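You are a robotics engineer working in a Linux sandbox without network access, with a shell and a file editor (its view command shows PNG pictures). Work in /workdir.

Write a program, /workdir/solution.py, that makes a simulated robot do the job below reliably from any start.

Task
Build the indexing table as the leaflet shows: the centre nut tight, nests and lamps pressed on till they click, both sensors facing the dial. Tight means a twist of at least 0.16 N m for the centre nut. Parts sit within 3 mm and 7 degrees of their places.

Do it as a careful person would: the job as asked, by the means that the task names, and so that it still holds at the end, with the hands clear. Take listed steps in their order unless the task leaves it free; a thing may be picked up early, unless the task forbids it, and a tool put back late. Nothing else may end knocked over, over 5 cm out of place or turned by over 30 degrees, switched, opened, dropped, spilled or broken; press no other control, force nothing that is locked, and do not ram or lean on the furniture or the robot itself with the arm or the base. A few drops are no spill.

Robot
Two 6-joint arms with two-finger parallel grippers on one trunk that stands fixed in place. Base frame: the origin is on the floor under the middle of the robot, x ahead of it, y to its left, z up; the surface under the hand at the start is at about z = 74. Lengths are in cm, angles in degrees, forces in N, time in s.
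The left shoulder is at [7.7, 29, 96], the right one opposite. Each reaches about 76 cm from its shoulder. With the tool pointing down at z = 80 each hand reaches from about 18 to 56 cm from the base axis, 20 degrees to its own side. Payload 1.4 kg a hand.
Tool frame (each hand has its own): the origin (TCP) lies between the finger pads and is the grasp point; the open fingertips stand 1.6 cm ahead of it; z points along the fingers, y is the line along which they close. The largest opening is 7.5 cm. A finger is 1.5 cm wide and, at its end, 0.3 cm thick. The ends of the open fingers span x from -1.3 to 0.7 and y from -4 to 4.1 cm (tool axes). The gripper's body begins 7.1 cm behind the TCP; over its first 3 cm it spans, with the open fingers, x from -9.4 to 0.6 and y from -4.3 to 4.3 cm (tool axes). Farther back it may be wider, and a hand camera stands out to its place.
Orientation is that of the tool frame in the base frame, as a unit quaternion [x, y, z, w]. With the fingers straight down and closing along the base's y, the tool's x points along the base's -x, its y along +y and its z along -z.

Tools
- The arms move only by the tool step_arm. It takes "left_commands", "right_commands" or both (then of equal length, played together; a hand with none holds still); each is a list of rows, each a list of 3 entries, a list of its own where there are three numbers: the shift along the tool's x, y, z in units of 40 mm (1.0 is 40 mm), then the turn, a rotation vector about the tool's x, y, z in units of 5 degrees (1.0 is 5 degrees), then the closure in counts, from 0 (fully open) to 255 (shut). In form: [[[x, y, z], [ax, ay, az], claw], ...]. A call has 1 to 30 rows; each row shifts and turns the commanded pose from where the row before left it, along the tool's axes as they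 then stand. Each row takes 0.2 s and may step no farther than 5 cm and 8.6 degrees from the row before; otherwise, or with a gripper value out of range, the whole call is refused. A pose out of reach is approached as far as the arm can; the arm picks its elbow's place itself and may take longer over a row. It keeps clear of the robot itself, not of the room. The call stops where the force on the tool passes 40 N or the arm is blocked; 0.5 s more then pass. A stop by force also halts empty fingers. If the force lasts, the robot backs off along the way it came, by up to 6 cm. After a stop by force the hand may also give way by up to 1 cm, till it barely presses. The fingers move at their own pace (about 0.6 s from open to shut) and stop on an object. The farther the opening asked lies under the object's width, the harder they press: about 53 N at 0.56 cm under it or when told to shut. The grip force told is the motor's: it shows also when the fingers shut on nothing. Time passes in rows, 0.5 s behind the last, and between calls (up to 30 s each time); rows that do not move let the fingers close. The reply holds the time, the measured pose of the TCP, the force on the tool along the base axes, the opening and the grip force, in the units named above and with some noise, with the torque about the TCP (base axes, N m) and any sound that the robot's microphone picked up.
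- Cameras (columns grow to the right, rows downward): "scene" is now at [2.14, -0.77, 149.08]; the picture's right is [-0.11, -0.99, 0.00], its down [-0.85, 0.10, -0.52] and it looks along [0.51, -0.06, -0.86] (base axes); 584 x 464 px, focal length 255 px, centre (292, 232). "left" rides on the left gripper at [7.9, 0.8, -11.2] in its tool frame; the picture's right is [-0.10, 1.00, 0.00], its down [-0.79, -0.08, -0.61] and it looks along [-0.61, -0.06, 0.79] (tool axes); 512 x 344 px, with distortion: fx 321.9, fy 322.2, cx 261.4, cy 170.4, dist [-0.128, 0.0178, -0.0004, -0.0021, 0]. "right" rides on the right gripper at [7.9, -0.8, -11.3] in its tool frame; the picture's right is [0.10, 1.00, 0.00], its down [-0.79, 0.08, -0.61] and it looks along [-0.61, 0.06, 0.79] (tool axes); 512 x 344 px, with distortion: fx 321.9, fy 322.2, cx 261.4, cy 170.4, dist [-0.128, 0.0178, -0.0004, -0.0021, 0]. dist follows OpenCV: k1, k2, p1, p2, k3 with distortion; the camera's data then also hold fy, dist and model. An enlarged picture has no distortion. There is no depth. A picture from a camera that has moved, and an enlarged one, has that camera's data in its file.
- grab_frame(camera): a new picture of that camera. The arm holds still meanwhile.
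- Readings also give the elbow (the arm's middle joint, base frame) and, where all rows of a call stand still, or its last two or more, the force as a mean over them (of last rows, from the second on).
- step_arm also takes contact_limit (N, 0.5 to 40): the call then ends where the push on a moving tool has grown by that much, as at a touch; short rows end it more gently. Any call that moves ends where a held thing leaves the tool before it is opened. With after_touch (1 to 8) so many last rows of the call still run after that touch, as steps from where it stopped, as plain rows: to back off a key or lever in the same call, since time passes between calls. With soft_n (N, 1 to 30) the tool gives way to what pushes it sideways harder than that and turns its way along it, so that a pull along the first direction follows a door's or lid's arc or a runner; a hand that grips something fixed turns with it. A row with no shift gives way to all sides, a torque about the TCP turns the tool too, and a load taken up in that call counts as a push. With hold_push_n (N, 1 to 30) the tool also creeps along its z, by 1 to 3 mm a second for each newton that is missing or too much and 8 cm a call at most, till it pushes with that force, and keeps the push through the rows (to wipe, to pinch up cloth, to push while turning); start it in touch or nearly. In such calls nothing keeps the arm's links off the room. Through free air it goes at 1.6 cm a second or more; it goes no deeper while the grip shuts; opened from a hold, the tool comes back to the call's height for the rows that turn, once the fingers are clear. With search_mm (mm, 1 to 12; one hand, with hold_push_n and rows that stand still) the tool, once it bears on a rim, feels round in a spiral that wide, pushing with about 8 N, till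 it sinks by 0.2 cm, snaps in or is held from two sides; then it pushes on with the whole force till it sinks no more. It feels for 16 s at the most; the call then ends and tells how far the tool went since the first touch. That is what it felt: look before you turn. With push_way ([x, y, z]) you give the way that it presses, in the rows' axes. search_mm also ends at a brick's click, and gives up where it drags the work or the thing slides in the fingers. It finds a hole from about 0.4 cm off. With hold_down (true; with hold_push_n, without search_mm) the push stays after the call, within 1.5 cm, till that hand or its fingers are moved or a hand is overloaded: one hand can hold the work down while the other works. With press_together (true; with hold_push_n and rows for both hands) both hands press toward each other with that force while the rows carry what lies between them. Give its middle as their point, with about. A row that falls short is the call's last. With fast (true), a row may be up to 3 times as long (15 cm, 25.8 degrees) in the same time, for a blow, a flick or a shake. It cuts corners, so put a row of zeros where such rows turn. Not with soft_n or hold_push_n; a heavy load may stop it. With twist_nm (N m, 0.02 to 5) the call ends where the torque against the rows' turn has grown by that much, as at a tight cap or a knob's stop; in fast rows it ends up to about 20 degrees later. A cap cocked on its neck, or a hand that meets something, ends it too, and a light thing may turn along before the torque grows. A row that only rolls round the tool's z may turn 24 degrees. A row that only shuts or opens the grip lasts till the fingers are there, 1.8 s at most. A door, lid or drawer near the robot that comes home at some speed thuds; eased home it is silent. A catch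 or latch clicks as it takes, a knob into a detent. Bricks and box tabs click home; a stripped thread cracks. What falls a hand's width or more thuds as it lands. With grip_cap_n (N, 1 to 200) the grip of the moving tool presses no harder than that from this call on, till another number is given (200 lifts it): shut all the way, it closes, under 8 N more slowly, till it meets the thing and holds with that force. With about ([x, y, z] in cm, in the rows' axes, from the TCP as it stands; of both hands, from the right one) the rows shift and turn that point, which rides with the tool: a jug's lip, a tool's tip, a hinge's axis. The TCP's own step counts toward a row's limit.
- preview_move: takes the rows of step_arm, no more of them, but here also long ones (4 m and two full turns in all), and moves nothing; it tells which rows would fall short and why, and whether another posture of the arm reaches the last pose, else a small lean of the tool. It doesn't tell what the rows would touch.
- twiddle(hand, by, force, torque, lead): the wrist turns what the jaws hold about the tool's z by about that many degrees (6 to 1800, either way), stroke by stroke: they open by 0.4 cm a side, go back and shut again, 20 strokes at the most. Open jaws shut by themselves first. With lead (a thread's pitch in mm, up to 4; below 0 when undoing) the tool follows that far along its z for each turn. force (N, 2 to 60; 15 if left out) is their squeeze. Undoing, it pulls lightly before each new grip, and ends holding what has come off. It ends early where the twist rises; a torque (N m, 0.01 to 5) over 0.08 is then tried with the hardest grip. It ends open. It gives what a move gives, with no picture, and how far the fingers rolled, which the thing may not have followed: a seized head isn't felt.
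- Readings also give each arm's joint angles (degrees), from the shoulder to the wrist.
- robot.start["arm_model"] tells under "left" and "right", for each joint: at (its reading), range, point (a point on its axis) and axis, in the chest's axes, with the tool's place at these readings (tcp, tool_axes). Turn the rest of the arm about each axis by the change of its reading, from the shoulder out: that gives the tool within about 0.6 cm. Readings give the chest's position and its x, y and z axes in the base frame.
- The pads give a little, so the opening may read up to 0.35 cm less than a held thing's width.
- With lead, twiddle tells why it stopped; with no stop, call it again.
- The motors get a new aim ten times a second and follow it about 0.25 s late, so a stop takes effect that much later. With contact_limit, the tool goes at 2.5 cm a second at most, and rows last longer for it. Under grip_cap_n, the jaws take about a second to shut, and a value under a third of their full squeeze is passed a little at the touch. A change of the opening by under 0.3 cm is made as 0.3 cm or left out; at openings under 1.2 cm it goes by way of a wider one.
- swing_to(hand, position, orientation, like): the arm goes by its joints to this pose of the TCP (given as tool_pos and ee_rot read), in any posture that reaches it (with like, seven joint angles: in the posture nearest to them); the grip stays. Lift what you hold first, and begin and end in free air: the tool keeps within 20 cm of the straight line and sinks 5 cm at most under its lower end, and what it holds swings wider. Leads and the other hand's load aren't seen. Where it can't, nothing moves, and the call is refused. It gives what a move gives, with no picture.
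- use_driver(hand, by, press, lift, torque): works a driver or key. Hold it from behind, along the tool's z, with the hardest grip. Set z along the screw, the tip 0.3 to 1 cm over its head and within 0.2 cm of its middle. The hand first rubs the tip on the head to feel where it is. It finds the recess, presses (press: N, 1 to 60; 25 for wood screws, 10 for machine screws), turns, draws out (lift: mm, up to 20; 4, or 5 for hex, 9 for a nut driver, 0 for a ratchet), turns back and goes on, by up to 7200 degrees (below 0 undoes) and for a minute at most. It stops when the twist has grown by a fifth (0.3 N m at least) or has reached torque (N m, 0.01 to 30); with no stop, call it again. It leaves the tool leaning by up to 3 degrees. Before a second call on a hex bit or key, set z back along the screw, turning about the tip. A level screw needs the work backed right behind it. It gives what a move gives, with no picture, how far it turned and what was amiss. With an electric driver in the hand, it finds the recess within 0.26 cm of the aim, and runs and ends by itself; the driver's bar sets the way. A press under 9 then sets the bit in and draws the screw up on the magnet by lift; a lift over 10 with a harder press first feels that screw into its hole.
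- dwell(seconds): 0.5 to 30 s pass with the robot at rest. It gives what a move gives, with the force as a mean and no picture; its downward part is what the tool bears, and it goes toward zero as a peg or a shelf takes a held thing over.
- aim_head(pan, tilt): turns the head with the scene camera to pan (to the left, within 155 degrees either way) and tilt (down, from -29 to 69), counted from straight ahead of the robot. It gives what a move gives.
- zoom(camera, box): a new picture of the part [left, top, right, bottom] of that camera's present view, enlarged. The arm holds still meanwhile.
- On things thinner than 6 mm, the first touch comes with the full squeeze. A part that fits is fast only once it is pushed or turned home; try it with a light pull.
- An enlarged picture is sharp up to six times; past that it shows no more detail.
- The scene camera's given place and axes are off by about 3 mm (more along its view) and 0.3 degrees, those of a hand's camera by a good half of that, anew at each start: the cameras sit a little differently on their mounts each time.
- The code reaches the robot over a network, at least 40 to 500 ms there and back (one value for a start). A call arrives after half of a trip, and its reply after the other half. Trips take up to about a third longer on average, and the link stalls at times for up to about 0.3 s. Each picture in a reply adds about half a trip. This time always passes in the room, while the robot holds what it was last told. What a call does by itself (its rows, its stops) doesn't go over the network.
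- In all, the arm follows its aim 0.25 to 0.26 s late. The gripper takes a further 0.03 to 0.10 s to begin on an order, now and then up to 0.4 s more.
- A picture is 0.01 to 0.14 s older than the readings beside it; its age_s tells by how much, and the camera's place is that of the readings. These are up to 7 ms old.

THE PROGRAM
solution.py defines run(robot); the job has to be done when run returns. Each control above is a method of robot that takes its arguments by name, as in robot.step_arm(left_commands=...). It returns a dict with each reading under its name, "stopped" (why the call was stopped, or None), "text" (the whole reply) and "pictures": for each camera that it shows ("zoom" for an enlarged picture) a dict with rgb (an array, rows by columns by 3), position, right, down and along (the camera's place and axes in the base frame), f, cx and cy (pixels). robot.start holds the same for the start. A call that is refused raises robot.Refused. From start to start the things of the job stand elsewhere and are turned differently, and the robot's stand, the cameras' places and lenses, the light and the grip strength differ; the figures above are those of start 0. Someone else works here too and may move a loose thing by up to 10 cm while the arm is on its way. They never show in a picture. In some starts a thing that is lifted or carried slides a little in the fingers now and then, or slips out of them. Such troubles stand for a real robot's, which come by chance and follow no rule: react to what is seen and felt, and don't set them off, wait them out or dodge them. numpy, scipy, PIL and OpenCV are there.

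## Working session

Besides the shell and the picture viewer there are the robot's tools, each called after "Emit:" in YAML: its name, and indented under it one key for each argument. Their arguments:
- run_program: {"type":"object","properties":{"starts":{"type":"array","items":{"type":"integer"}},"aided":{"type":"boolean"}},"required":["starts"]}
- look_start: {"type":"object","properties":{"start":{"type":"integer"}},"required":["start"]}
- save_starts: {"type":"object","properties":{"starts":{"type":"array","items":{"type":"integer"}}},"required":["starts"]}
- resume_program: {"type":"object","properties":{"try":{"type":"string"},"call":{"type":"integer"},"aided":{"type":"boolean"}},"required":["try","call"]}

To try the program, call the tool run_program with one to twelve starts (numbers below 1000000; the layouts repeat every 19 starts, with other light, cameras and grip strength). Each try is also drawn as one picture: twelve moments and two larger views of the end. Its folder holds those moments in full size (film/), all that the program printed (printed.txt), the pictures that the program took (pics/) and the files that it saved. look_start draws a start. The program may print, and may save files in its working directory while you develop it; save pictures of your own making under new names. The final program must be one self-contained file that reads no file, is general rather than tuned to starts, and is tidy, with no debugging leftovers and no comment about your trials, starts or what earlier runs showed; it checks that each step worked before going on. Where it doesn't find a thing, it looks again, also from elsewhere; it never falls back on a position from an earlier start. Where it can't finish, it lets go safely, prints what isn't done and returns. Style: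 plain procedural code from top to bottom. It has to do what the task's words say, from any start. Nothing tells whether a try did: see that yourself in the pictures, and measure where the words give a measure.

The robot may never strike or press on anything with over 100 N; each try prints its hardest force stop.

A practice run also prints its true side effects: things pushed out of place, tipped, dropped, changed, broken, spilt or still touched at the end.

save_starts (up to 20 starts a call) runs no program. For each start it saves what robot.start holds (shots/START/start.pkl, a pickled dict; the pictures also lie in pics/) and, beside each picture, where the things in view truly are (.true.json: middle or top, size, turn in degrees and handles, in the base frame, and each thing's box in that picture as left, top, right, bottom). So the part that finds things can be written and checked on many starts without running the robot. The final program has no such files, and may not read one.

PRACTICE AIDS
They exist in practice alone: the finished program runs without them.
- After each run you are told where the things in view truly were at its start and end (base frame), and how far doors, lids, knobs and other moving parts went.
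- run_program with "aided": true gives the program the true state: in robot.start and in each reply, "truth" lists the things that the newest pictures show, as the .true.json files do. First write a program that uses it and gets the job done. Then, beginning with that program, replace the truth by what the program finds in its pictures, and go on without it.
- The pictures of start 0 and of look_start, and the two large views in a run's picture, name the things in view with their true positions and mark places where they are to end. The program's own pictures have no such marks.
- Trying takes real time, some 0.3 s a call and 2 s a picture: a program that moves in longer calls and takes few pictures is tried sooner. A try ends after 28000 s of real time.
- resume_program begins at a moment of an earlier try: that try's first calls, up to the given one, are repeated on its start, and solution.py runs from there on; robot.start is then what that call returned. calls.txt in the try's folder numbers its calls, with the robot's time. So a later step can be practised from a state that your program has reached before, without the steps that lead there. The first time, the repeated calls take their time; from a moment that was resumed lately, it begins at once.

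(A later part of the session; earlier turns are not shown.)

```bash
cd /workdir && wc -l src/*.py && ls
```

```text
   89 src/1_geometry.py
  149 src/2_shapes.py
  270 src/3_vision.py
  129 src/4_survey.py
  326 src/5_arms.py
  189 src/6_plan.py
   56 src/7_steps.py
  449 src/8_job.py
 1657 total
a1.py
a2.py
a3.py
a4.py
a5.py
build.py
cal.pkl
cal2.pkl
dev.py
devhooks.py
dims.py
e1.py
e2.py
e3.py
e4.py
lib.py
mont.py
pics
runs
shots
solution.py
src
start0
t1.py
t10.py
t11.py
t12.py
t13.py
t14.py
t15.py
t16.py
t17.py
t18.py
t19.py
t2.py
t20.py
t21.py
t22.py
t23.py
t24.py
t25.py
t26.py
t27.py
t28.py
t3.py
t4.py
t5.py
t6.py
t7.py
t8.py
t9.py
v
vis.py
x1.py
x10.py
x11.py
x12.py
x13.py
x14.py
x15.py
x2.py
x3.py
x4.py
x5.py
x6.py
x7.py
x8.py
x9.py
xf.py
```

```bash
cd /workdir && cat src/1_*.py src/2_*.py
```

```text
"""Builds the indexing table of the leaflet with two arms and three cameras.

The head camera finds the base plate and the loose parts. Each arm is calibrated against the
base plate with its own camera. Every part is then measured on the bench, in the fingers and on
its seat by fitting a model of its edges to the hand camera's pictures.

Lengths are in cm and angles in degrees. A pose is a 4 x 4 matrix in the base frame.
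"""
from contextlib import suppress
from types import SimpleNamespace

import cv2
import numpy as np
from scipy.ndimage import maximum_filter1d
from scipy.optimize import least_squares
from scipy.spatial import ConvexHull
from scipy.spatial.transform import Rotation

cv2.setNumThreads(1)


def require(condition, trouble):
    """Breaks off what is being done, so that the robot can look round and begin it again."""
    if not condition:
        raise RuntimeError(trouble)


# ---------------------------------------------------------------- geometry

def rot(axis, degrees):
    """Rotation about x, y or z; a list of angles gives a stack of matrices."""
    angle = np.radians(np.asarray(degrees, float))
    i, j = {"x": (1, 2), "y": (2, 0), "z": (0, 1)}[axis]
    R = np.tile(np.eye(3), angle.shape + (1, 1))
    R[..., i, i] = R[..., j, j] = np.cos(angle)
    R[..., j, i] = np.sin(angle)
    R[..., i, j] = -np.sin(angle)
    return R


def frame(place=(0, 0, 0), R=np.eye(3)):
    T = np.tile(np.eye(4), np.broadcast_shapes(np.shape(place)[:-1], R.shape[:-2]) + (1, 1))
    T[..., :3, :3] = R
    T[..., :3, 3] = place
    return T


def flat(x=0, y=0, z=0, yaw=0):
    return frame((x, y, z), rot("z", yaw))


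def raised(T, height):
    return flat(z=height) @ T


def apply(T, points):
    return np.asarray(points, float) @ T[:3, :3].T + T[:3, 3]


def inv(T):
    return np.linalg.inv(T)


def nudged(T, step):
    """The pose after a shift and a rotation vector along its own axes."""
    return T @ frame(step[:3], Rotation.from_rotvec(np.radians(step[3:])).as_matrix())


def step_to(A, B):
    """The shift and rotation vector along the axes of A that lead to B."""
    E = inv(A) @ B
    return np.r_[E[:3, 3], np.degrees(Rotation.from_matrix(E[:3, :3]).as_rotvec())]


def yaw_of(T):
    return np.degrees(np.arctan2(T[1, 0], T[0, 0]))


def lean_of(T):
    return np.degrees(np.arccos(np.clip(T[2, 2], -1, 1)))


def wrapped(angle, period=360):
    return (angle + period / 2) % period - period / 2


def norm(vector):
    return np.linalg.norm(vector, axis=-1)


# ---------------------------------------------------------------- shapes of the things

BENCH_Z = 74.0
PLATE_HEIGHT = 2.6
PLATE_Z = BENCH_Z + PLATE_HEIGHT


def arc(centre, radius, start, end, count):
    angle = np.radians(np.linspace(start, end, count))
    return np.add(centre, radius * np.c_[np.cos(angle), np.sin(angle)])


def rectangle(width, depth):
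    return np.array([[1, -1], [1, 1], [-1, 1], [-1, -1]]) * [width / 2, depth / 2]


def prism(outline, z0, z1, colour, pose=np.eye(4), lines="tfs", bevels=(0, 0), slop=0, convex=True):
    """A prism with bevels at its foot and top, whose edges are sharp to within slop.

    lines tells which edges show: those of its top (T: only in outline), foot, sides and dome.
    """
    side = np.roll(outline, -1, 0) - outline
    normal = side[:, ::-1] * [1, -1] / norm(side)[:, None]
    counts = np.clip(np.round(norm(side) / 0.23), 1, 30).astype(int)
    owner = np.repeat(np.arange(len(outline)), counts)
    share = np.concatenate([(np.arange(n) + 0.5) / n for n in counts])
    planes = np.r_[np.c_[normal, np.zeros(len(normal)), -(normal * outline).sum(1)],
                   [[0, 0, 1, -z1], [0, 0, -1, z0]]]
    corners = np.array([np.c_[outline, np.full(len(outline), z)] for z in (z0, z1)])
    return dict(outline=outline, normal=normal, corners=corners, z=(z0, z1), colour=colour, pose=pose,
                points=outline[owner] + side[owner] * share[:, None], outward=normal[owner], lines=lines,
                bevels=bevels, slop=slop, planes=planes if convex and z1 > z0 else None)


def cylinder(diameter, z0, z1, colour, pose=np.eye(4), lines="tfs", bevels=(0, 0), slop=0):
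    sides = int(np.clip(12 * diameter + 6.5, 16, 72))
    outline = arc((0, 0), diameter / 2 / np.cos(np.pi / sides), 0, 360, sides + 1)[:-1]
    return dict(prism(outline, z0, z1, colour, pose, lines, bevels, slop), radius=diameter / 2)


def block(width, z0, z1, colour, pose=np.eye(4), lines="tfs", bevels=(0, 0), corner=0):
    outline = rectangle(width, width)
    if corner:
        cut = [outline + (np.roll(outline, way, 0) - outline) * corner / width for way in (1, -1)]
        outline = np.stack(cut, 1).reshape(-1, 2)
    return prism(outline, z0, z1, colour, pose, lines, bevels)


def hole(diameter, z, pose=np.eye(4), slop=0):
    return cylinder(diameter, z, z, None, pose, "t", slop=slop)


def placed(model, T):
    return [dict(solid, pose=T @ solid["pose"]) for solid in model]


def cut_angle(radius, other, apart=7.0):
    """Half the angle of the arc that another circle cuts from a circle."""
    return np.degrees(np.arccos((apart ** 2 + radius ** 2 - other ** 2) / (2 * apart * radius)))


def base_model():
    middle, lamp = flat(1.5, -2), flat(8.5, -12.5)
    model = [prism(rectangle(21.4, 28.4), -0.6, 0, "grey", middle, "t", (0, 0.03)),
             prism(rectangle(20.8, 27.8), -PLATE_HEIGHT, -0.6, None, middle, "")]
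    model += [hole(0.9, 0, middle @ flat(x, y), 0.03) for x, y in rectangle(19, 26)]
    model += [cylinder(1.2, 0, 6.5, None, bevels=(0, 0.12)), cylinder(0.75, 6.5, 7.7, None, lines="ts", slop=0.04),
              cylinder(1.2, 0, 1.2, None, flat(0, -7)), block(0.85, 1.2, 3.3, None, flat(0, -7), "ts", (0, 0.1)),
              block(1.4, 0, 1.5, None, flat(9.6, 0), bevels=(0, 0.15)),
              block(1.4, 0, 1.5, None, flat(0, 9.6), bevels=(0, 0.15)),
              cylinder(3.4, 0, 1.4, "black", lamp, "Tfs"), cylinder(1.75, 1.4, 2.1, "black", lamp, "Ts", (0, 0.12))]
    return model


def crank_model():
    bite, rim = cut_angle(5.07, 3.78), cut_angle(3.78, 5.07)
    disc = np.r_[arc((0, 0), 3.78, rim, 360 - rim, 48)[:-1], arc((7, 0), 5.07, 180 + bite, 180 - bite, 14)[:-1]]
    return [cylinder(7.56, 0, 0.6, "red", lines="f"), cylinder(1.58, 0, 0.6, "red", flat(4.95, 0)),
            prism(rectangle(2, 1.58), 0, 0.6, "red", flat(3.95, 0), ""),
            prism(disc, 0.6, 1.38, "red", lines="t", convex=False), cylinder(0.72, 0.6, 1.42, None, flat(4.95, 0)),
            cylinder(2.56, 1.38, 2.8, "red"), block(0.88, 2.8, 2.8, None, lines="t")]


def star_model():
    bite = cut_angle(3.87, 4.95)
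    slot = np.array([[4.93, -0.43], [1.72, -0.43], [1.72, 0.43], [4.93, 0.43]]) @ rot("z", 45)[:2, :2].T
    quarter = np.r_[arc((7, 0), 3.87, 180 + bite, 180 - bite, 14), slot]
    outline = np.vstack([quarter @ rot("z", turn)[:2, :2].T for turn in (0, 90, 180, 270)])
    return [prism(outline, 0, 0.8, "blue", lines="t", convex=False), cylinder(3.18, 0.8, 2.6, "blue"),
            block(2.18, 2.6, 3.3, "blue"), cylinder(1.8, 3.3, 3.6, "blue", lines="ts"), hole(1.24, 3.6, slop=0.03)]


def dial_model():
    pegs = [cylinder(1.34, 0.6, 1.2, "grey", flat(yaw=turn) @ flat(5.35), bevels=(0, 0.05)) for turn in range(0, 360, 90)]
    return [cylinder(14.8, 0, 0.6, "grey"), *pegs, cylinder(4.16, 0.6, 2.2, "grey"), hole(1.22, 2.2)]


def post_model():
    return [block(2.79, 0, 6.2, None, corner=0.1), block(2.8, 6.2, 6.2, "grey", lines=""),
            block(1.38, 6.2, 7.2, None, bevels=(0, 0.17))]


def sensor_model():
    lens = frame((0, 0, 1.8), rot("y", 90))
    return [block(2.6, 0, 2.7, "orange", bevels=(0.03, 0.03), corner=0.11), cylinder(1.38, 1.3, 2.2, "black", lens)]


def lamp_model(colour):
    model = [cylinder(3.39, 0, 0.98, "black", lines="fs", slop=0.01),
             cylinder(3.4, 0.98, 3.26, colour, lines="f" if colour == "red" else "ft"),
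             cylinder(3.465, 1.3, 3.0, colour, lines="s", slop=0.03)]
    if colour == "red":
        return model + [dict(cylinder(2.6, 3.26, 4.0, colour, lines="d", slop=0.03), span=3.43)]
    return model + [cylinder(1.75, 3.26, 3.98, "black", bevels=(0, 0.03))]


def ring_model(diameter, height, bore, colour, bevels, slop):
    return [cylinder(diameter, 0, height, colour, bevels=bevels), hole(bore, height, slop=slop)]


def kind_of(model, width, tips, weight, turn=0, flats=0):
    """What is known of a kind of part.

    width: across it where it is gripped; tips: the usual and the greatest height of the fingertips
    over its foot; weight: in N; turn: the angle after which it looks the same again (0: it is round);
    flats: the angle between the ways in which the jaws can take it (0: any way).
    """
    corners = np.vstack([apply(solid["pose"], solid["corners"]).reshape(-1, 3) for solid in model])
    return SimpleNamespace(model=model, width=width, tips=tips, weight=weight, turn=turn, flats=flats,
                           corners=corners, height=corners[:, 2].max(), radius=norm(corners[:, :2]).max())


BASE = base_model()
KINDS = {
    "dial": kind_of(dial_model(), 4.16, (1.0, 1.4), 3.0, turn=90),
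    "crank": kind_of(crank_model(), 2.56, (1.7, 2.0), 0.6, turn=360),
    "star wheel": kind_of(star_model(), 3.18, (1.2, 1.8), 0.6, turn=90),
    "post": kind_of(post_model(), 2.8, (4.8, 5.2), 1.0, turn=90, flats=90),
    "sensor": kind_of(sensor_model(), 2.6, (0.9, 1.8), 0.3, turn=360, flats=180),
    "green lamp": kind_of(lamp_model("green"), 3.4, (1.3, 2.5), 0.3),
    "red lamp": kind_of(lamp_model("red"), 3.4, (1.3, 2.6), 0.3),
    "nest": kind_of([cylinder(3.77, 0, 1.92, "black", lines="Tfs", bevels=(0.06, 0.05))], 3.8, (0.65, 1.2), 0.2),
    "nut": kind_of(ring_model(3.015, 1.6, 0.88, "black", (0.05, 0.05), 0.05), 3.0, (0.55, 0.95), 0.2),
    **{shade + " workpiece": kind_of(ring_model(3.0, 2.4, 2.0, shade, (0.09, 0.04), 0), 3.0, (1.4, 1.7), 0.2)
       for shade in ("blue", "green", "yellow", "red")},
    "tall bush": kind_of(ring_model(2.8, 1.8, 1.35, "yellow", (0.03, 0.05), 0.06), 2.8, (0.6, 1.1), 0.3),
    "short bush": kind_of(ring_model(2.8, 1.2, 1.3, "white", (0.03, 0.03), 0.06), 2.8, (0.35, 0.6), 0.1),
}
```

```bash
cd /workdir && cat src/3_*.py src/4_*.py
```

```text
# ---------------------------------------------------------------- fitting models to pictures

COLOURS = ("red", "orange", "yellow", "green", "blue", "black", "white", "grey", "bench")
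BENCH_RGB = np.array([124.0, 140.0, 150.0])


def as_view(picture, gain=1.0):
    """A picture with its camera as a pose, its colours scaled by gain."""
    axes = np.array([picture["right"], picture["down"], picture["along"]], float).T
    return dict(rgb=(np.asarray(picture["rgb"]) * gain).astype(np.float32), f=picture["f"],
                centre=np.array([picture["cx"], picture["cy"]]) - 0.5,
                pose=frame(picture["position"], Rotation.from_matrix(axes).as_matrix()))


def project(view, points):
    local = apply(inv(view["pose"]), points)
    return local[..., :2] / np.maximum(local[..., 2:], 0.5) * view["f"] + view["centre"]


def on_plane(view, pixels, z):
    pixels = np.asarray(pixels, float)
    rays = np.concatenate([(pixels - view["centre"]) / view["f"], np.ones(pixels.shape[:-1] + (1,))], -1)
    rays = rays @ view["pose"][:3, :3].T
    return view["pose"][:3, 3] + rays * (z - view["pose"][2, 3]) / np.minimum(rays[..., 2:], -1e-3)


def inside(view, pixels, margin=3):
    size = np.array(view["rgb"].shape[1::-1])
    return ((pixels > margin) & (pixels < size - 1 - margin)).all(-1)


def rim_edges(solid, eye, name):
    """The visible points of a solid's top or foot rim, as rows of place, direction and slop."""
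    top = name != "f"
    up, z, bevel = 2 * top - 1, solid["z"][top], solid["bevels"][top]
    outward = solid["outward"]
    over_side = ((eye[:2] - solid["points"]) * outward).sum(1)
    over_end = up * (eye[2] - z)
    side_shows = (over_side > 0) & (solid["z"][1] > solid["z"][0])
    crease = side_shows & (over_end > 0)
    inward = np.where(crease, 0.5, (over_side + over_end > 0) == side_shows)
    return np.c_[solid["points"] - outward * (bevel * inward)[:, None], z - up * bevel * (1 - inward),
                 outward[:, ::-1] * [-1, 1], np.zeros(len(outward)),
                 solid["slop"] + crease * bevel * 0.6][(side_shows | (over_end > 0)) & ~(crease & (name == "T"))]


def side_edges(solid, eye):
    """The visible points of a solid's upright edges, as rows of place, direction and slop."""
    facing = ((eye[:2] - solid["outline"]) * solid["normal"]).sum(1) > 0
    shows = facing | np.roll(facing, 1)
    corners, slop = solid["outline"][shows], solid["slop"] + 0.03 * (facing & np.roll(facing, 1))[shows]
    if "radius" in solid and len(corners):
        middle = np.degrees(np.arctan2(eye[1], eye[0]))
        half = np.degrees(np.arccos(min(1, solid["radius"] / norm(eye[:2]))))
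        corners, slop = arc((0, 0), solid["radius"], middle - half, middle + half, 2), np.full(2, solid["slop"])
    z0, z1 = solid["z"][0] + solid["bevels"][0], solid["z"][1] - solid["bevels"][1]
    count = int(np.clip((z1 - z0) / 0.19, 2, 16))
    heights = np.tile(z0 + (z1 - z0) * (np.arange(count) + 0.5) / count, len(corners))
    return np.c_[np.repeat(corners, count, 0), heights, np.tile([0, 0, 1], (len(heights), 1)), np.repeat(slop, count)]


def dome_edges(solid, eye):
    """The outline of a dome that spans a solid's foot, as rows of place, direction and slop."""
    radius, (z0, z1), outward = solid["span"] / 2, solid["z"], solid["outward"]
    out, up = outward @ eye[:2], (eye[2] - z0) * radius / (z1 - z0)
    rise = np.arctan2(up, out) - np.arccos(np.minimum(1, radius / np.hypot(out, up)))
    points = np.c_[radius * np.cos(rise)[:, None] * outward, z0 + (z1 - z0) * np.sin(np.maximum(rise, 0))]
    along = np.roll(points, 1, 0) - np.roll(points, -1, 0)
    return np.c_[points, along / norm(along)[:, None], np.full(len(points), solid["slop"])][rise > 0]


def model_edges(model, eye):
    """The edge points that face the eye, as rows of place, direction, slop and the solid's index."""
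    edges = [np.zeros((0, 8))]
    for index, solid in enumerate(model):
        local = apply(inv(solid["pose"]), eye)
        for name in solid["lines"]:
            rows = rim_edges(solid, local, name) if name in "Ttf" else {"s": side_edges, "d": dome_edges}[name](solid, local)
            edges.append(np.c_[apply(solid["pose"], rows[:, :3]), rows[:, 3:6] @ solid["pose"][:3, :3].T,
                               rows[:, 6], np.full(len(rows), index)])
    return np.vstack(edges)


def hidden(points, eye, solids, grow, owners=-1):
    """Which points lie behind one of the convex solids, grown by so much, other than their own."""
    behind = np.zeros(len(points), bool)
    for index, solid in enumerate(solids):
        if solid["planes"] is None:
            continue
        planes = solid["planes"] @ inv(solid["pose"])
        near = points @ planes[:, :3].T + planes[:, 3] - grow
        far = planes[:, :3] @ eye + planes[:, 3] - grow
        some = np.flatnonzero(~((near > 0) & (far > 0)).any(1) & (owners != index))
        near = near[some]
        crossing = near / np.where(np.abs(near - far) < 1e-9, 1e-9, near - far)
        behind[some] |= np.where(near > 0, crossing, 0).max(1) < np.where(far > 0, crossing, 1).min(1)
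    return behind


def visible_edges(view, model, T, blockers):
    """The rows of model_edges that show in a view, their pixels, and their normals in the picture."""
    eye = apply(inv(T), view["pose"][:3, 3])
    edges = model_edges(model, eye)
    edges = edges[inside(view, project(view, apply(T, edges[:, :3])))]
    edges = edges[~hidden(edges[:, :3], eye, model, -0.03, edges[:, 7])]
    edges = edges[~hidden(apply(T, edges[:, :3]), view["pose"][:3, 3], blockers, 0.08)]
    pixels = project(view, apply(T, edges[:, :3]))
    along = project(view, apply(T, edges[:, :3] + 0.01 * edges[:, 3:6])) - pixels
    return edges, pixels, along[:, ::-1] * [1, -1] / (norm(along)[:, None] + 1e-12)


def edge_offsets(view, pixels, normals, reach):
    """How far along each normal the nearest clear edge lies, and how much it counts."""
    if "soft" not in view:
        view["soft"] = cv2.GaussianBlur(view["rgb"], (0, 0), 0.8)
    steps = np.arange(-reach - 2, reach + 3)
    profile = 0
    for aside in (-1.5, 0, 1.5):
        spots = pixels[:, None] + steps[:, None] * normals[:, None] + aside * normals[:, None, ::-1] * [1, -1]
        profile = profile + cv2.remap(view["soft"], spots.astype(np.float32), None, cv2.INTER_LINEAR,
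                                      borderMode=cv2.BORDER_REPLICATE) / 3
    slope = norm(profile[:, 2:] - profile[:, :-2]) / 2
    before, here, after, steps = slope[:, :-2], slope[:, 1:-1], slope[:, 2:], steps[2:-2]
    peaks = (here >= before) & (here > after) & (here > 1.5)
    score = peaks * here / (here + 12) * np.exp(-(steps / reach) ** 2)
    best = np.arange(len(pixels)), score.argmax(1)
    before, here, after, found = before[best], here[best], after[best], peaks[best]
    offsets = steps[best[1]] + found * 0.5 * (before - after) / np.minimum(before - 2 * here + after, -1e-6)
    return offsets, found * here / (here + 6)


def fit(view, model, T, spread, blockers=(), reaches=(6, 4, 3, 2)):
    """Refines a pose that is known to within spread (three shifts, three turns, in its own axes).

    Gives the pose, the share of the model's edges that the picture bears out, and the
    information matrix of the picture.
    """
    prior, firmness = T, np.asarray(spread, float) ** -2
    for reach in reaches:
        edges, pixels, normals = visible_edges(view, model, T, blockers)
        if len(edges) < 10:
            return dict(pose=prior, share=0.0, info=np.zeros((6, 6)), count=0)
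        points = edges[:, :3]
        pixels_per_cm = view["f"] / np.median(norm(apply(T, points) - view["pose"][:3, 3]))
        grain, slop = max(1, pixels_per_cm / 35), edges[:, 6] * pixels_per_cm
        offsets, weights = edge_offsets(view, pixels, normals, int(round(reach * grain)))
        J = np.array([((project(view, apply(nudged(T, 1e-3 * axis), points)) - pixels) * normals).sum(1)
                      for axis in np.eye(6)]).T / 1e-3
        step = np.zeros(6)
        for scale in np.maximum(reach / np.array([1, 2, 4, 5]), 0.7):
            scale = np.hypot(scale * grain, slop)
            trust = weights / (1 + ((offsets - J @ step) / scale) ** 2) ** 2 / (2 * scale) ** 2
            info = J.T @ (trust[:, None] * J)
            step = np.linalg.solve(info + np.diag(firmness), J.T @ (trust * offsets) - firmness * step_to(prior, T))
        T = nudged(T, step)
    share = np.mean((weights > 0) & (np.abs(offsets - J @ step) < 1.2 * grain + slop))
    return dict(pose=T, share=share, info=info, count=len(points))


def fit_about(view, model, T, pivot, spread, blockers=(), reaches=(6, 4, 3, 2)):
    """A fit whose spread is told in the axes of another pose; also gives the step that this made."""
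    found = fit(view, placed(model, inv(pivot) @ T), pivot, spread, blockers, reaches)
    return dict(found, pose=found["pose"] @ inv(pivot) @ T, step=step_to(pivot, found["pose"]))


def colour_classes(rgb):
    """The index in COLOURS of each pixel of a picture that is balanced on the bench."""
    hue, saturation, value = cv2.split(cv2.cvtColor(rgb, cv2.COLOR_RGB2HSV))
    warmth = (rgb[..., 0] + 1) / (rgb[..., 2] + 1)
    vivid = (saturation > 0.5) & (value * saturation > 32)
    tests = [vivid & ((hue < 13) | (hue > 320)), vivid & (hue < 36), vivid & (hue < 80), vivid & (hue < 185),
             vivid, value < 58, (warmth > 0.92) & (value > 188), warmth > 0.91]
    return np.select(tests, range(len(tests)), len(tests)).astype(np.uint8)


def cropped(view, middle, radius, pixels_per_cm):
    """The part of a view round a point, at a given scale, with maps of its edges and colours."""
    scale = pixels_per_cm * norm(middle - view["pose"][:3, 3]) / view["f"]
    half = int(radius * pixels_per_cm * 1.25) + 8
    shift = half - project(view, middle) * scale
    warp = np.c_[scale * np.eye(2), shift]
    size = (2 * half + 1, 2 * half + 1)
    soft = cv2.GaussianBlur(view["rgb"], (0, 0), 0.4 / scale) if scale < 0.5 else view["rgb"]
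    rgb = cv2.warpAffine(soft, warp, size, borderMode=cv2.BORDER_REPLICATE)
    known = cv2.warpAffine(np.ones(view["rgb"].shape[:2], np.uint8), warp, size) > 0
    soft = cv2.GaussianBlur(rgb, (0, 0), 0.7)
    dx, dy = cv2.Sobel(soft, -1, 1, 0) / 8, cv2.Sobel(soft, -1, 0, 1) / 8
    total = np.hypot(norm(dx), norm(dy))
    edges = [(norm(dx * np.cos(a) + dy * np.sin(a)) / (total + 1e-3)) ** 8 * total / (total + 8)
             for a in np.arange(8) * np.pi / 8]
    classes = colour_classes(rgb)
    colours = [(classes == i) for i in range(len(COLOURS))]
    colours[COLOURS.index("grey")] |= colours[COLOURS.index("white")]
    maps = np.array([cv2.GaussianBlur((m * known).astype(np.float32), (0, 0), 0.8) for m in edges + colours])
    return dict(rgb=rgb, maps=maps, known=known, pose=view["pose"], f=view["f"] * scale,
                centre=view["centre"] * scale + shift)


def faces(corners):
    """The foot, the top and the sides of a prism, from its two rings of corners."""
    sides = np.stack([corners[0], np.roll(corners[0], 1, 0), np.roll(corners[1], 1, 0), corners[1]], 1)
    return [corners[0], corners[1], *sides]


def paint(canvas, corners, value, convex):
    corners = np.round(np.clip(corners, -3000, 3000) * 16).astype(np.int32)
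    for polygon in [cv2.convexHull(corners.reshape(-1, 2))] if convex else faces(corners):
        cv2.fillPoly(canvas, [np.ascontiguousarray(polygon)], value, shift=4)


def silhouette(view, model, T):
    """For each pixel 1 + the index of the colour that the model has there; 255 for any, 0 for none."""
    canvas = np.zeros(view["rgb"].shape[:2], np.uint8)
    for solid in model:
        value = COLOURS.index(solid["colour"]) + 1 if solid["colour"] else 255
        paint(canvas, project(view, apply(T @ solid["pose"], solid["corners"])), value, solid["planes"] is not None)
    return canvas


def match(crop, model, T, reach, blockers=()):
    """Slides the model's edges and colours over a crop; gives the best score and the pixel shift."""
    _, pixels, normals = visible_edges(crop, model, T, blockers)
    pixels = np.round(pixels).astype(int)
    keep = crop["known"][pixels[:, 1], pixels[:, 0]]
    if keep.sum() < 10:
        return 0.0, np.zeros(2)
    layers = np.round(np.arctan2(normals[keep, 1], normals[keep, 0]) / np.pi * 8).astype(int) % 8
    groups = [(layers, pixels[keep, 1], pixels[keep, 0], 1.0)]
    labels = silhouette(crop, model, T)
    free = crop["known"] & (silhouette(crop, blockers, np.eye(4)) == 0)
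    rows, columns = np.nonzero((labels > 0) & (labels < 255) & free)
    if len(rows):
        layers = labels[rows, columns].astype(int) + 7
        groups.append((layers, rows, columns, 0.5))
        around = cv2.dilate(labels, np.ones((7, 7), np.uint8)) > 0
        rows, columns = np.nonzero(around & (labels == 0) & free)
        groups.append((np.full(len(rows), np.bincount(layers).argmax()), rows, columns, -0.5))
    padded = np.pad(crop["maps"], ((0, 0), (reach, reach), (reach, reach)))
    windows = np.lib.stride_tricks.sliding_window_view(padded, (2 * reach + 1,) * 2, (1, 2))
    score = 0
    for layers, rows, columns, weight in groups:
        pick = np.linspace(0, len(rows) - 1, min(len(rows), 250)).astype(int)
        score = score + weight * windows[layers[pick], rows[pick], columns[pick]].sum(0) / max(len(pick), 1)
    row, column = np.unravel_index(score.argmax(), score.shape)
    return float(score.max()), np.array([column, row]) - reach


def extent(model):
    """The middle of a model and the radius of a ball round it."""
    corners = np.vstack([apply(solid["pose"], solid["corners"]).reshape(-1, 3) for solid in model])
    middle = (corners.min(0) + corners.max(0)) / 2
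    return middle, norm(corners - middle).max()


def search(view, model, guesses, radius, blockers=(), pixels_per_cm=8, level=True):
    """The best of the guessed poses, each slid by up to radius (level or across the view), and its score."""
    middle, size = extent(model)
    crop = cropped(view, guesses[0][:3, 3], norm(middle) + size + radius, pixels_per_cm)
    best, best_score = guesses[0], 0.0
    for T in guesses:
        score, shift = match(crop, model, T, int(radius * pixels_per_cm), blockers)
        if score > best_score:
            point = apply(T, middle)
            slide = view["pose"][:3, :2] @ shift * apply(inv(view["pose"]), point)[2] / crop["f"]
            if level:
                slide = on_plane(crop, project(crop, point) + shift, point[2]) - point
            best, best_score = frame(slide) @ T, score
    return best, best_score


# ---------------------------------------------------------------- surveying the bench

BENCH = [prism(rectangle(65, 130), 0, 0, "bench", lines="t")]
LEAFLET = [prism(rectangle(29.7, 42.0), -0.5, 0, "grey", frame((0, 0, 0.3), rot("y", -59)) @ flat(14.85), "t")]


def bench_gain(view):
    """Factors that give the bench top its standard colour."""
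    x, y = np.meshgrid(np.arange(30, 70.0), np.arange(-55, 55.0))
    pixels = project(view, np.c_[x.ravel(), y.ravel(), np.full(x.size, BENCH_Z)])
    columns, rows = pixels[inside(view, pixels)].astype(int).T
    return BENCH_RGB / np.median(view["rgb"][rows, columns], 0)


def stitched(views):
    """One view from enlarged pieces of the same picture."""
    centre = np.max([view["centre"] for view in views], 0)
    corners = [np.round(centre - view["centre"]).astype(int) for view in views]
    height, width = views[0]["rgb"].shape[:2]
    rgb = np.zeros((*(np.max(corners, 0)[::-1] + (height, width)), 3), np.float32)
    for view, (left, top) in zip(views, corners):
        rgb[top:top + height, left:left + width] = view["rgb"]
    return dict(rgb=rgb, f=views[0]["f"], centre=centre, pose=views[0]["pose"])


def find_base(view):
    guesses = [flat(46, 0, PLATE_Z, yaw) for yaw in range(-20, 21, 4)]
    pose, _ = search(view, BASE, guesses, 24, pixels_per_cm=2.5)
    pose, _ = search(view, BASE, [pose @ flat(yaw=yaw) for yaw in (-2, -1, 0, 1, 2)], 2, pixels_per_cm=5)
    return fit(view, BASE, pose, (2, 2, 1, 0.3, 0.3, 3), reaches=(12, 8, 5, 3, 3))


def find_leaflet(view, base):
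    guesses = [base @ flat(27, 0, -PLATE_HEIGHT, yaw) for yaw in range(-20, 21, 2)]
    pose, _ = search(view, LEAFLET, guesses, 16, placed(BASE, base), pixels_per_cm=2.5)
    return fit(view, LEAFLET, pose, (2, 2, 0.3, 0.3, 2, 3))


def find_bench(view, base):
    return search(view, BENCH, [base @ flat(13.5, -2, -PLATE_HEIGHT)], 15, pixels_per_cm=1.5)[0]


def colour_spots(view, mask):
    """The pixels deepest inside the patches of a mask, a part's width apart."""
    depth = cv2.distanceTransform(cv2.medianBlur(mask.astype(np.uint8), 5), cv2.DIST_L2, 3)
    pixels_per_cm = view["f"] / 85
    spots = []
    while depth.max() > 0.28 * pixels_per_cm and len(spots) < 30:
        row, column = np.unravel_index(depth.argmax(), depth.shape)
        spots.append((column, row))
        cv2.circle(depth, (int(column), int(row)), int(depth.max() * 1.2 + 1.5 * pixels_per_cm), 0, -1)
    return spots


def main_colour(kind):
    colours = [solid["colour"] for solid in KINDS[kind].model]
    return next((colour for colour in colours if colour not in (None, "black")), "black")


def yaws_of(kind, step=10):
    return np.arange(0, KINDS[kind].turn or step, step)


def locate(view, kind, guesses, radius, blockers, height_spread=0.03):
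    """Searches near the guesses for a part that rests there; gives its fit and a score."""
    model = KINDS[kind].model
    pose, _ = search(view, model, guesses, radius, blockers)
    spread = (0.5, 0.5, height_spread, 0.1, 0.1, 8 if KINDS[kind].turn else 0.01)
    found = fit(view, model, pose, spread, blockers)
    found["score"] = search(view, model, [found["pose"]], 0.15, blockers)[1] + found["share"] - 1
    return found


def find_parts(view, wanted, bench, fixed):
    """Finds on the bench as many of each kind as are wanted; gives a list of (kind, pose)."""
    free = silhouette(view, BENCH, bench) > 0
    free &= cv2.dilate(silhouette(view, fixed, np.eye(4)), np.ones((7, 7), np.uint8)) == 0
    classes = colour_classes(cv2.GaussianBlur(view["rgb"], (0, 0), 1.0))
    parts, blockers = [], list(fixed)
    for kind in (kind for kind in KINDS if kind in wanted):
        model = KINDS[kind].model
        middle, size = extent(model)
        shades = [COLOURS.index(c) for c in (("grey", "white") if main_colour(kind) == "grey" else [main_colour(kind)])]
        height = 5.5 if kind == "post" else middle[2]
        found = []
        for spot in colour_spots(view, free & np.isin(classes, shades)):
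            x, y, _ = on_plane(view, spot, BENCH_Z + height)
            guesses = [flat(x, y, BENCH_Z, yaw) for yaw in yaws_of(kind)]
            found.append(locate(view, kind, guesses, 0.5 * size + 0.5, blockers))
        taken = []
        for best in sorted(found, key=lambda f: -f["score"]):
            apart = all(norm(best["pose"][:2, 3] - pose[:2, 3]) > 2.5 for pose in taken)
            if apart and len(taken) < wanted.count(kind) and best["score"] > 0.35:
                taken.append(best["pose"])
                parts.append((kind, best["pose"]))
                blockers += placed(model, best["pose"])
                free &= cv2.dilate(silhouette(view, model, best["pose"]), np.ones((5, 5), np.uint8)) == 0
    return parts


def park(job, arm):
    """Takes a hand out of the head camera's way."""
    side = SIDES[arm.hand]
    pose = frame((14, 58 * side, 101), tool_turn(60 * side, 0))
    if norm(tool_pose(arm)[:3, 3] - pose[:3, 3]) < 3:
        return
    if job.base is None:
        follow(job, arm, forward(arm.hand, np.linspace(arm.motors, inverse(arm.hand, pose)[0], 20)))
    else:
        travel(job, arm, pose)


def bench_pictures(job):
    """The head camera's whole view, and its view of the bench enlarged four times."""
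    for arm in job.arms.values():
        park(job, arm)
    picture = job.robot.grab_frame(camera="scene")["pictures"]["scene"]
    gain = bench_gain(as_view(picture))
    wide = as_view(picture, gain)
    size = np.array(wide["rgb"].shape[1::-1])
    piece = size // 4
    corners = project(wide, [(x, y, z) for x in (20, 86) for y in (-74, 74) for z in (BENCH_Z, BENCH_Z + 7)])
    low, high = np.clip(corners.min(0), 0, size), np.clip(corners.max(0), 0, size)
    starts = [np.linspace(a, b - n, int(np.ceil((b - a) / (n - 2)))).astype(int) for a, b, n in zip(low, high, piece)]
    boxes = [np.r_[left, top, (left, top) + piece].tolist() for left in starts[0] for top in starts[1]]
    close = stitched([as_view(job.robot.zoom(camera="scene", box=box)["pictures"]["zoom"], gain) for box in boxes])
    return wide, close
```

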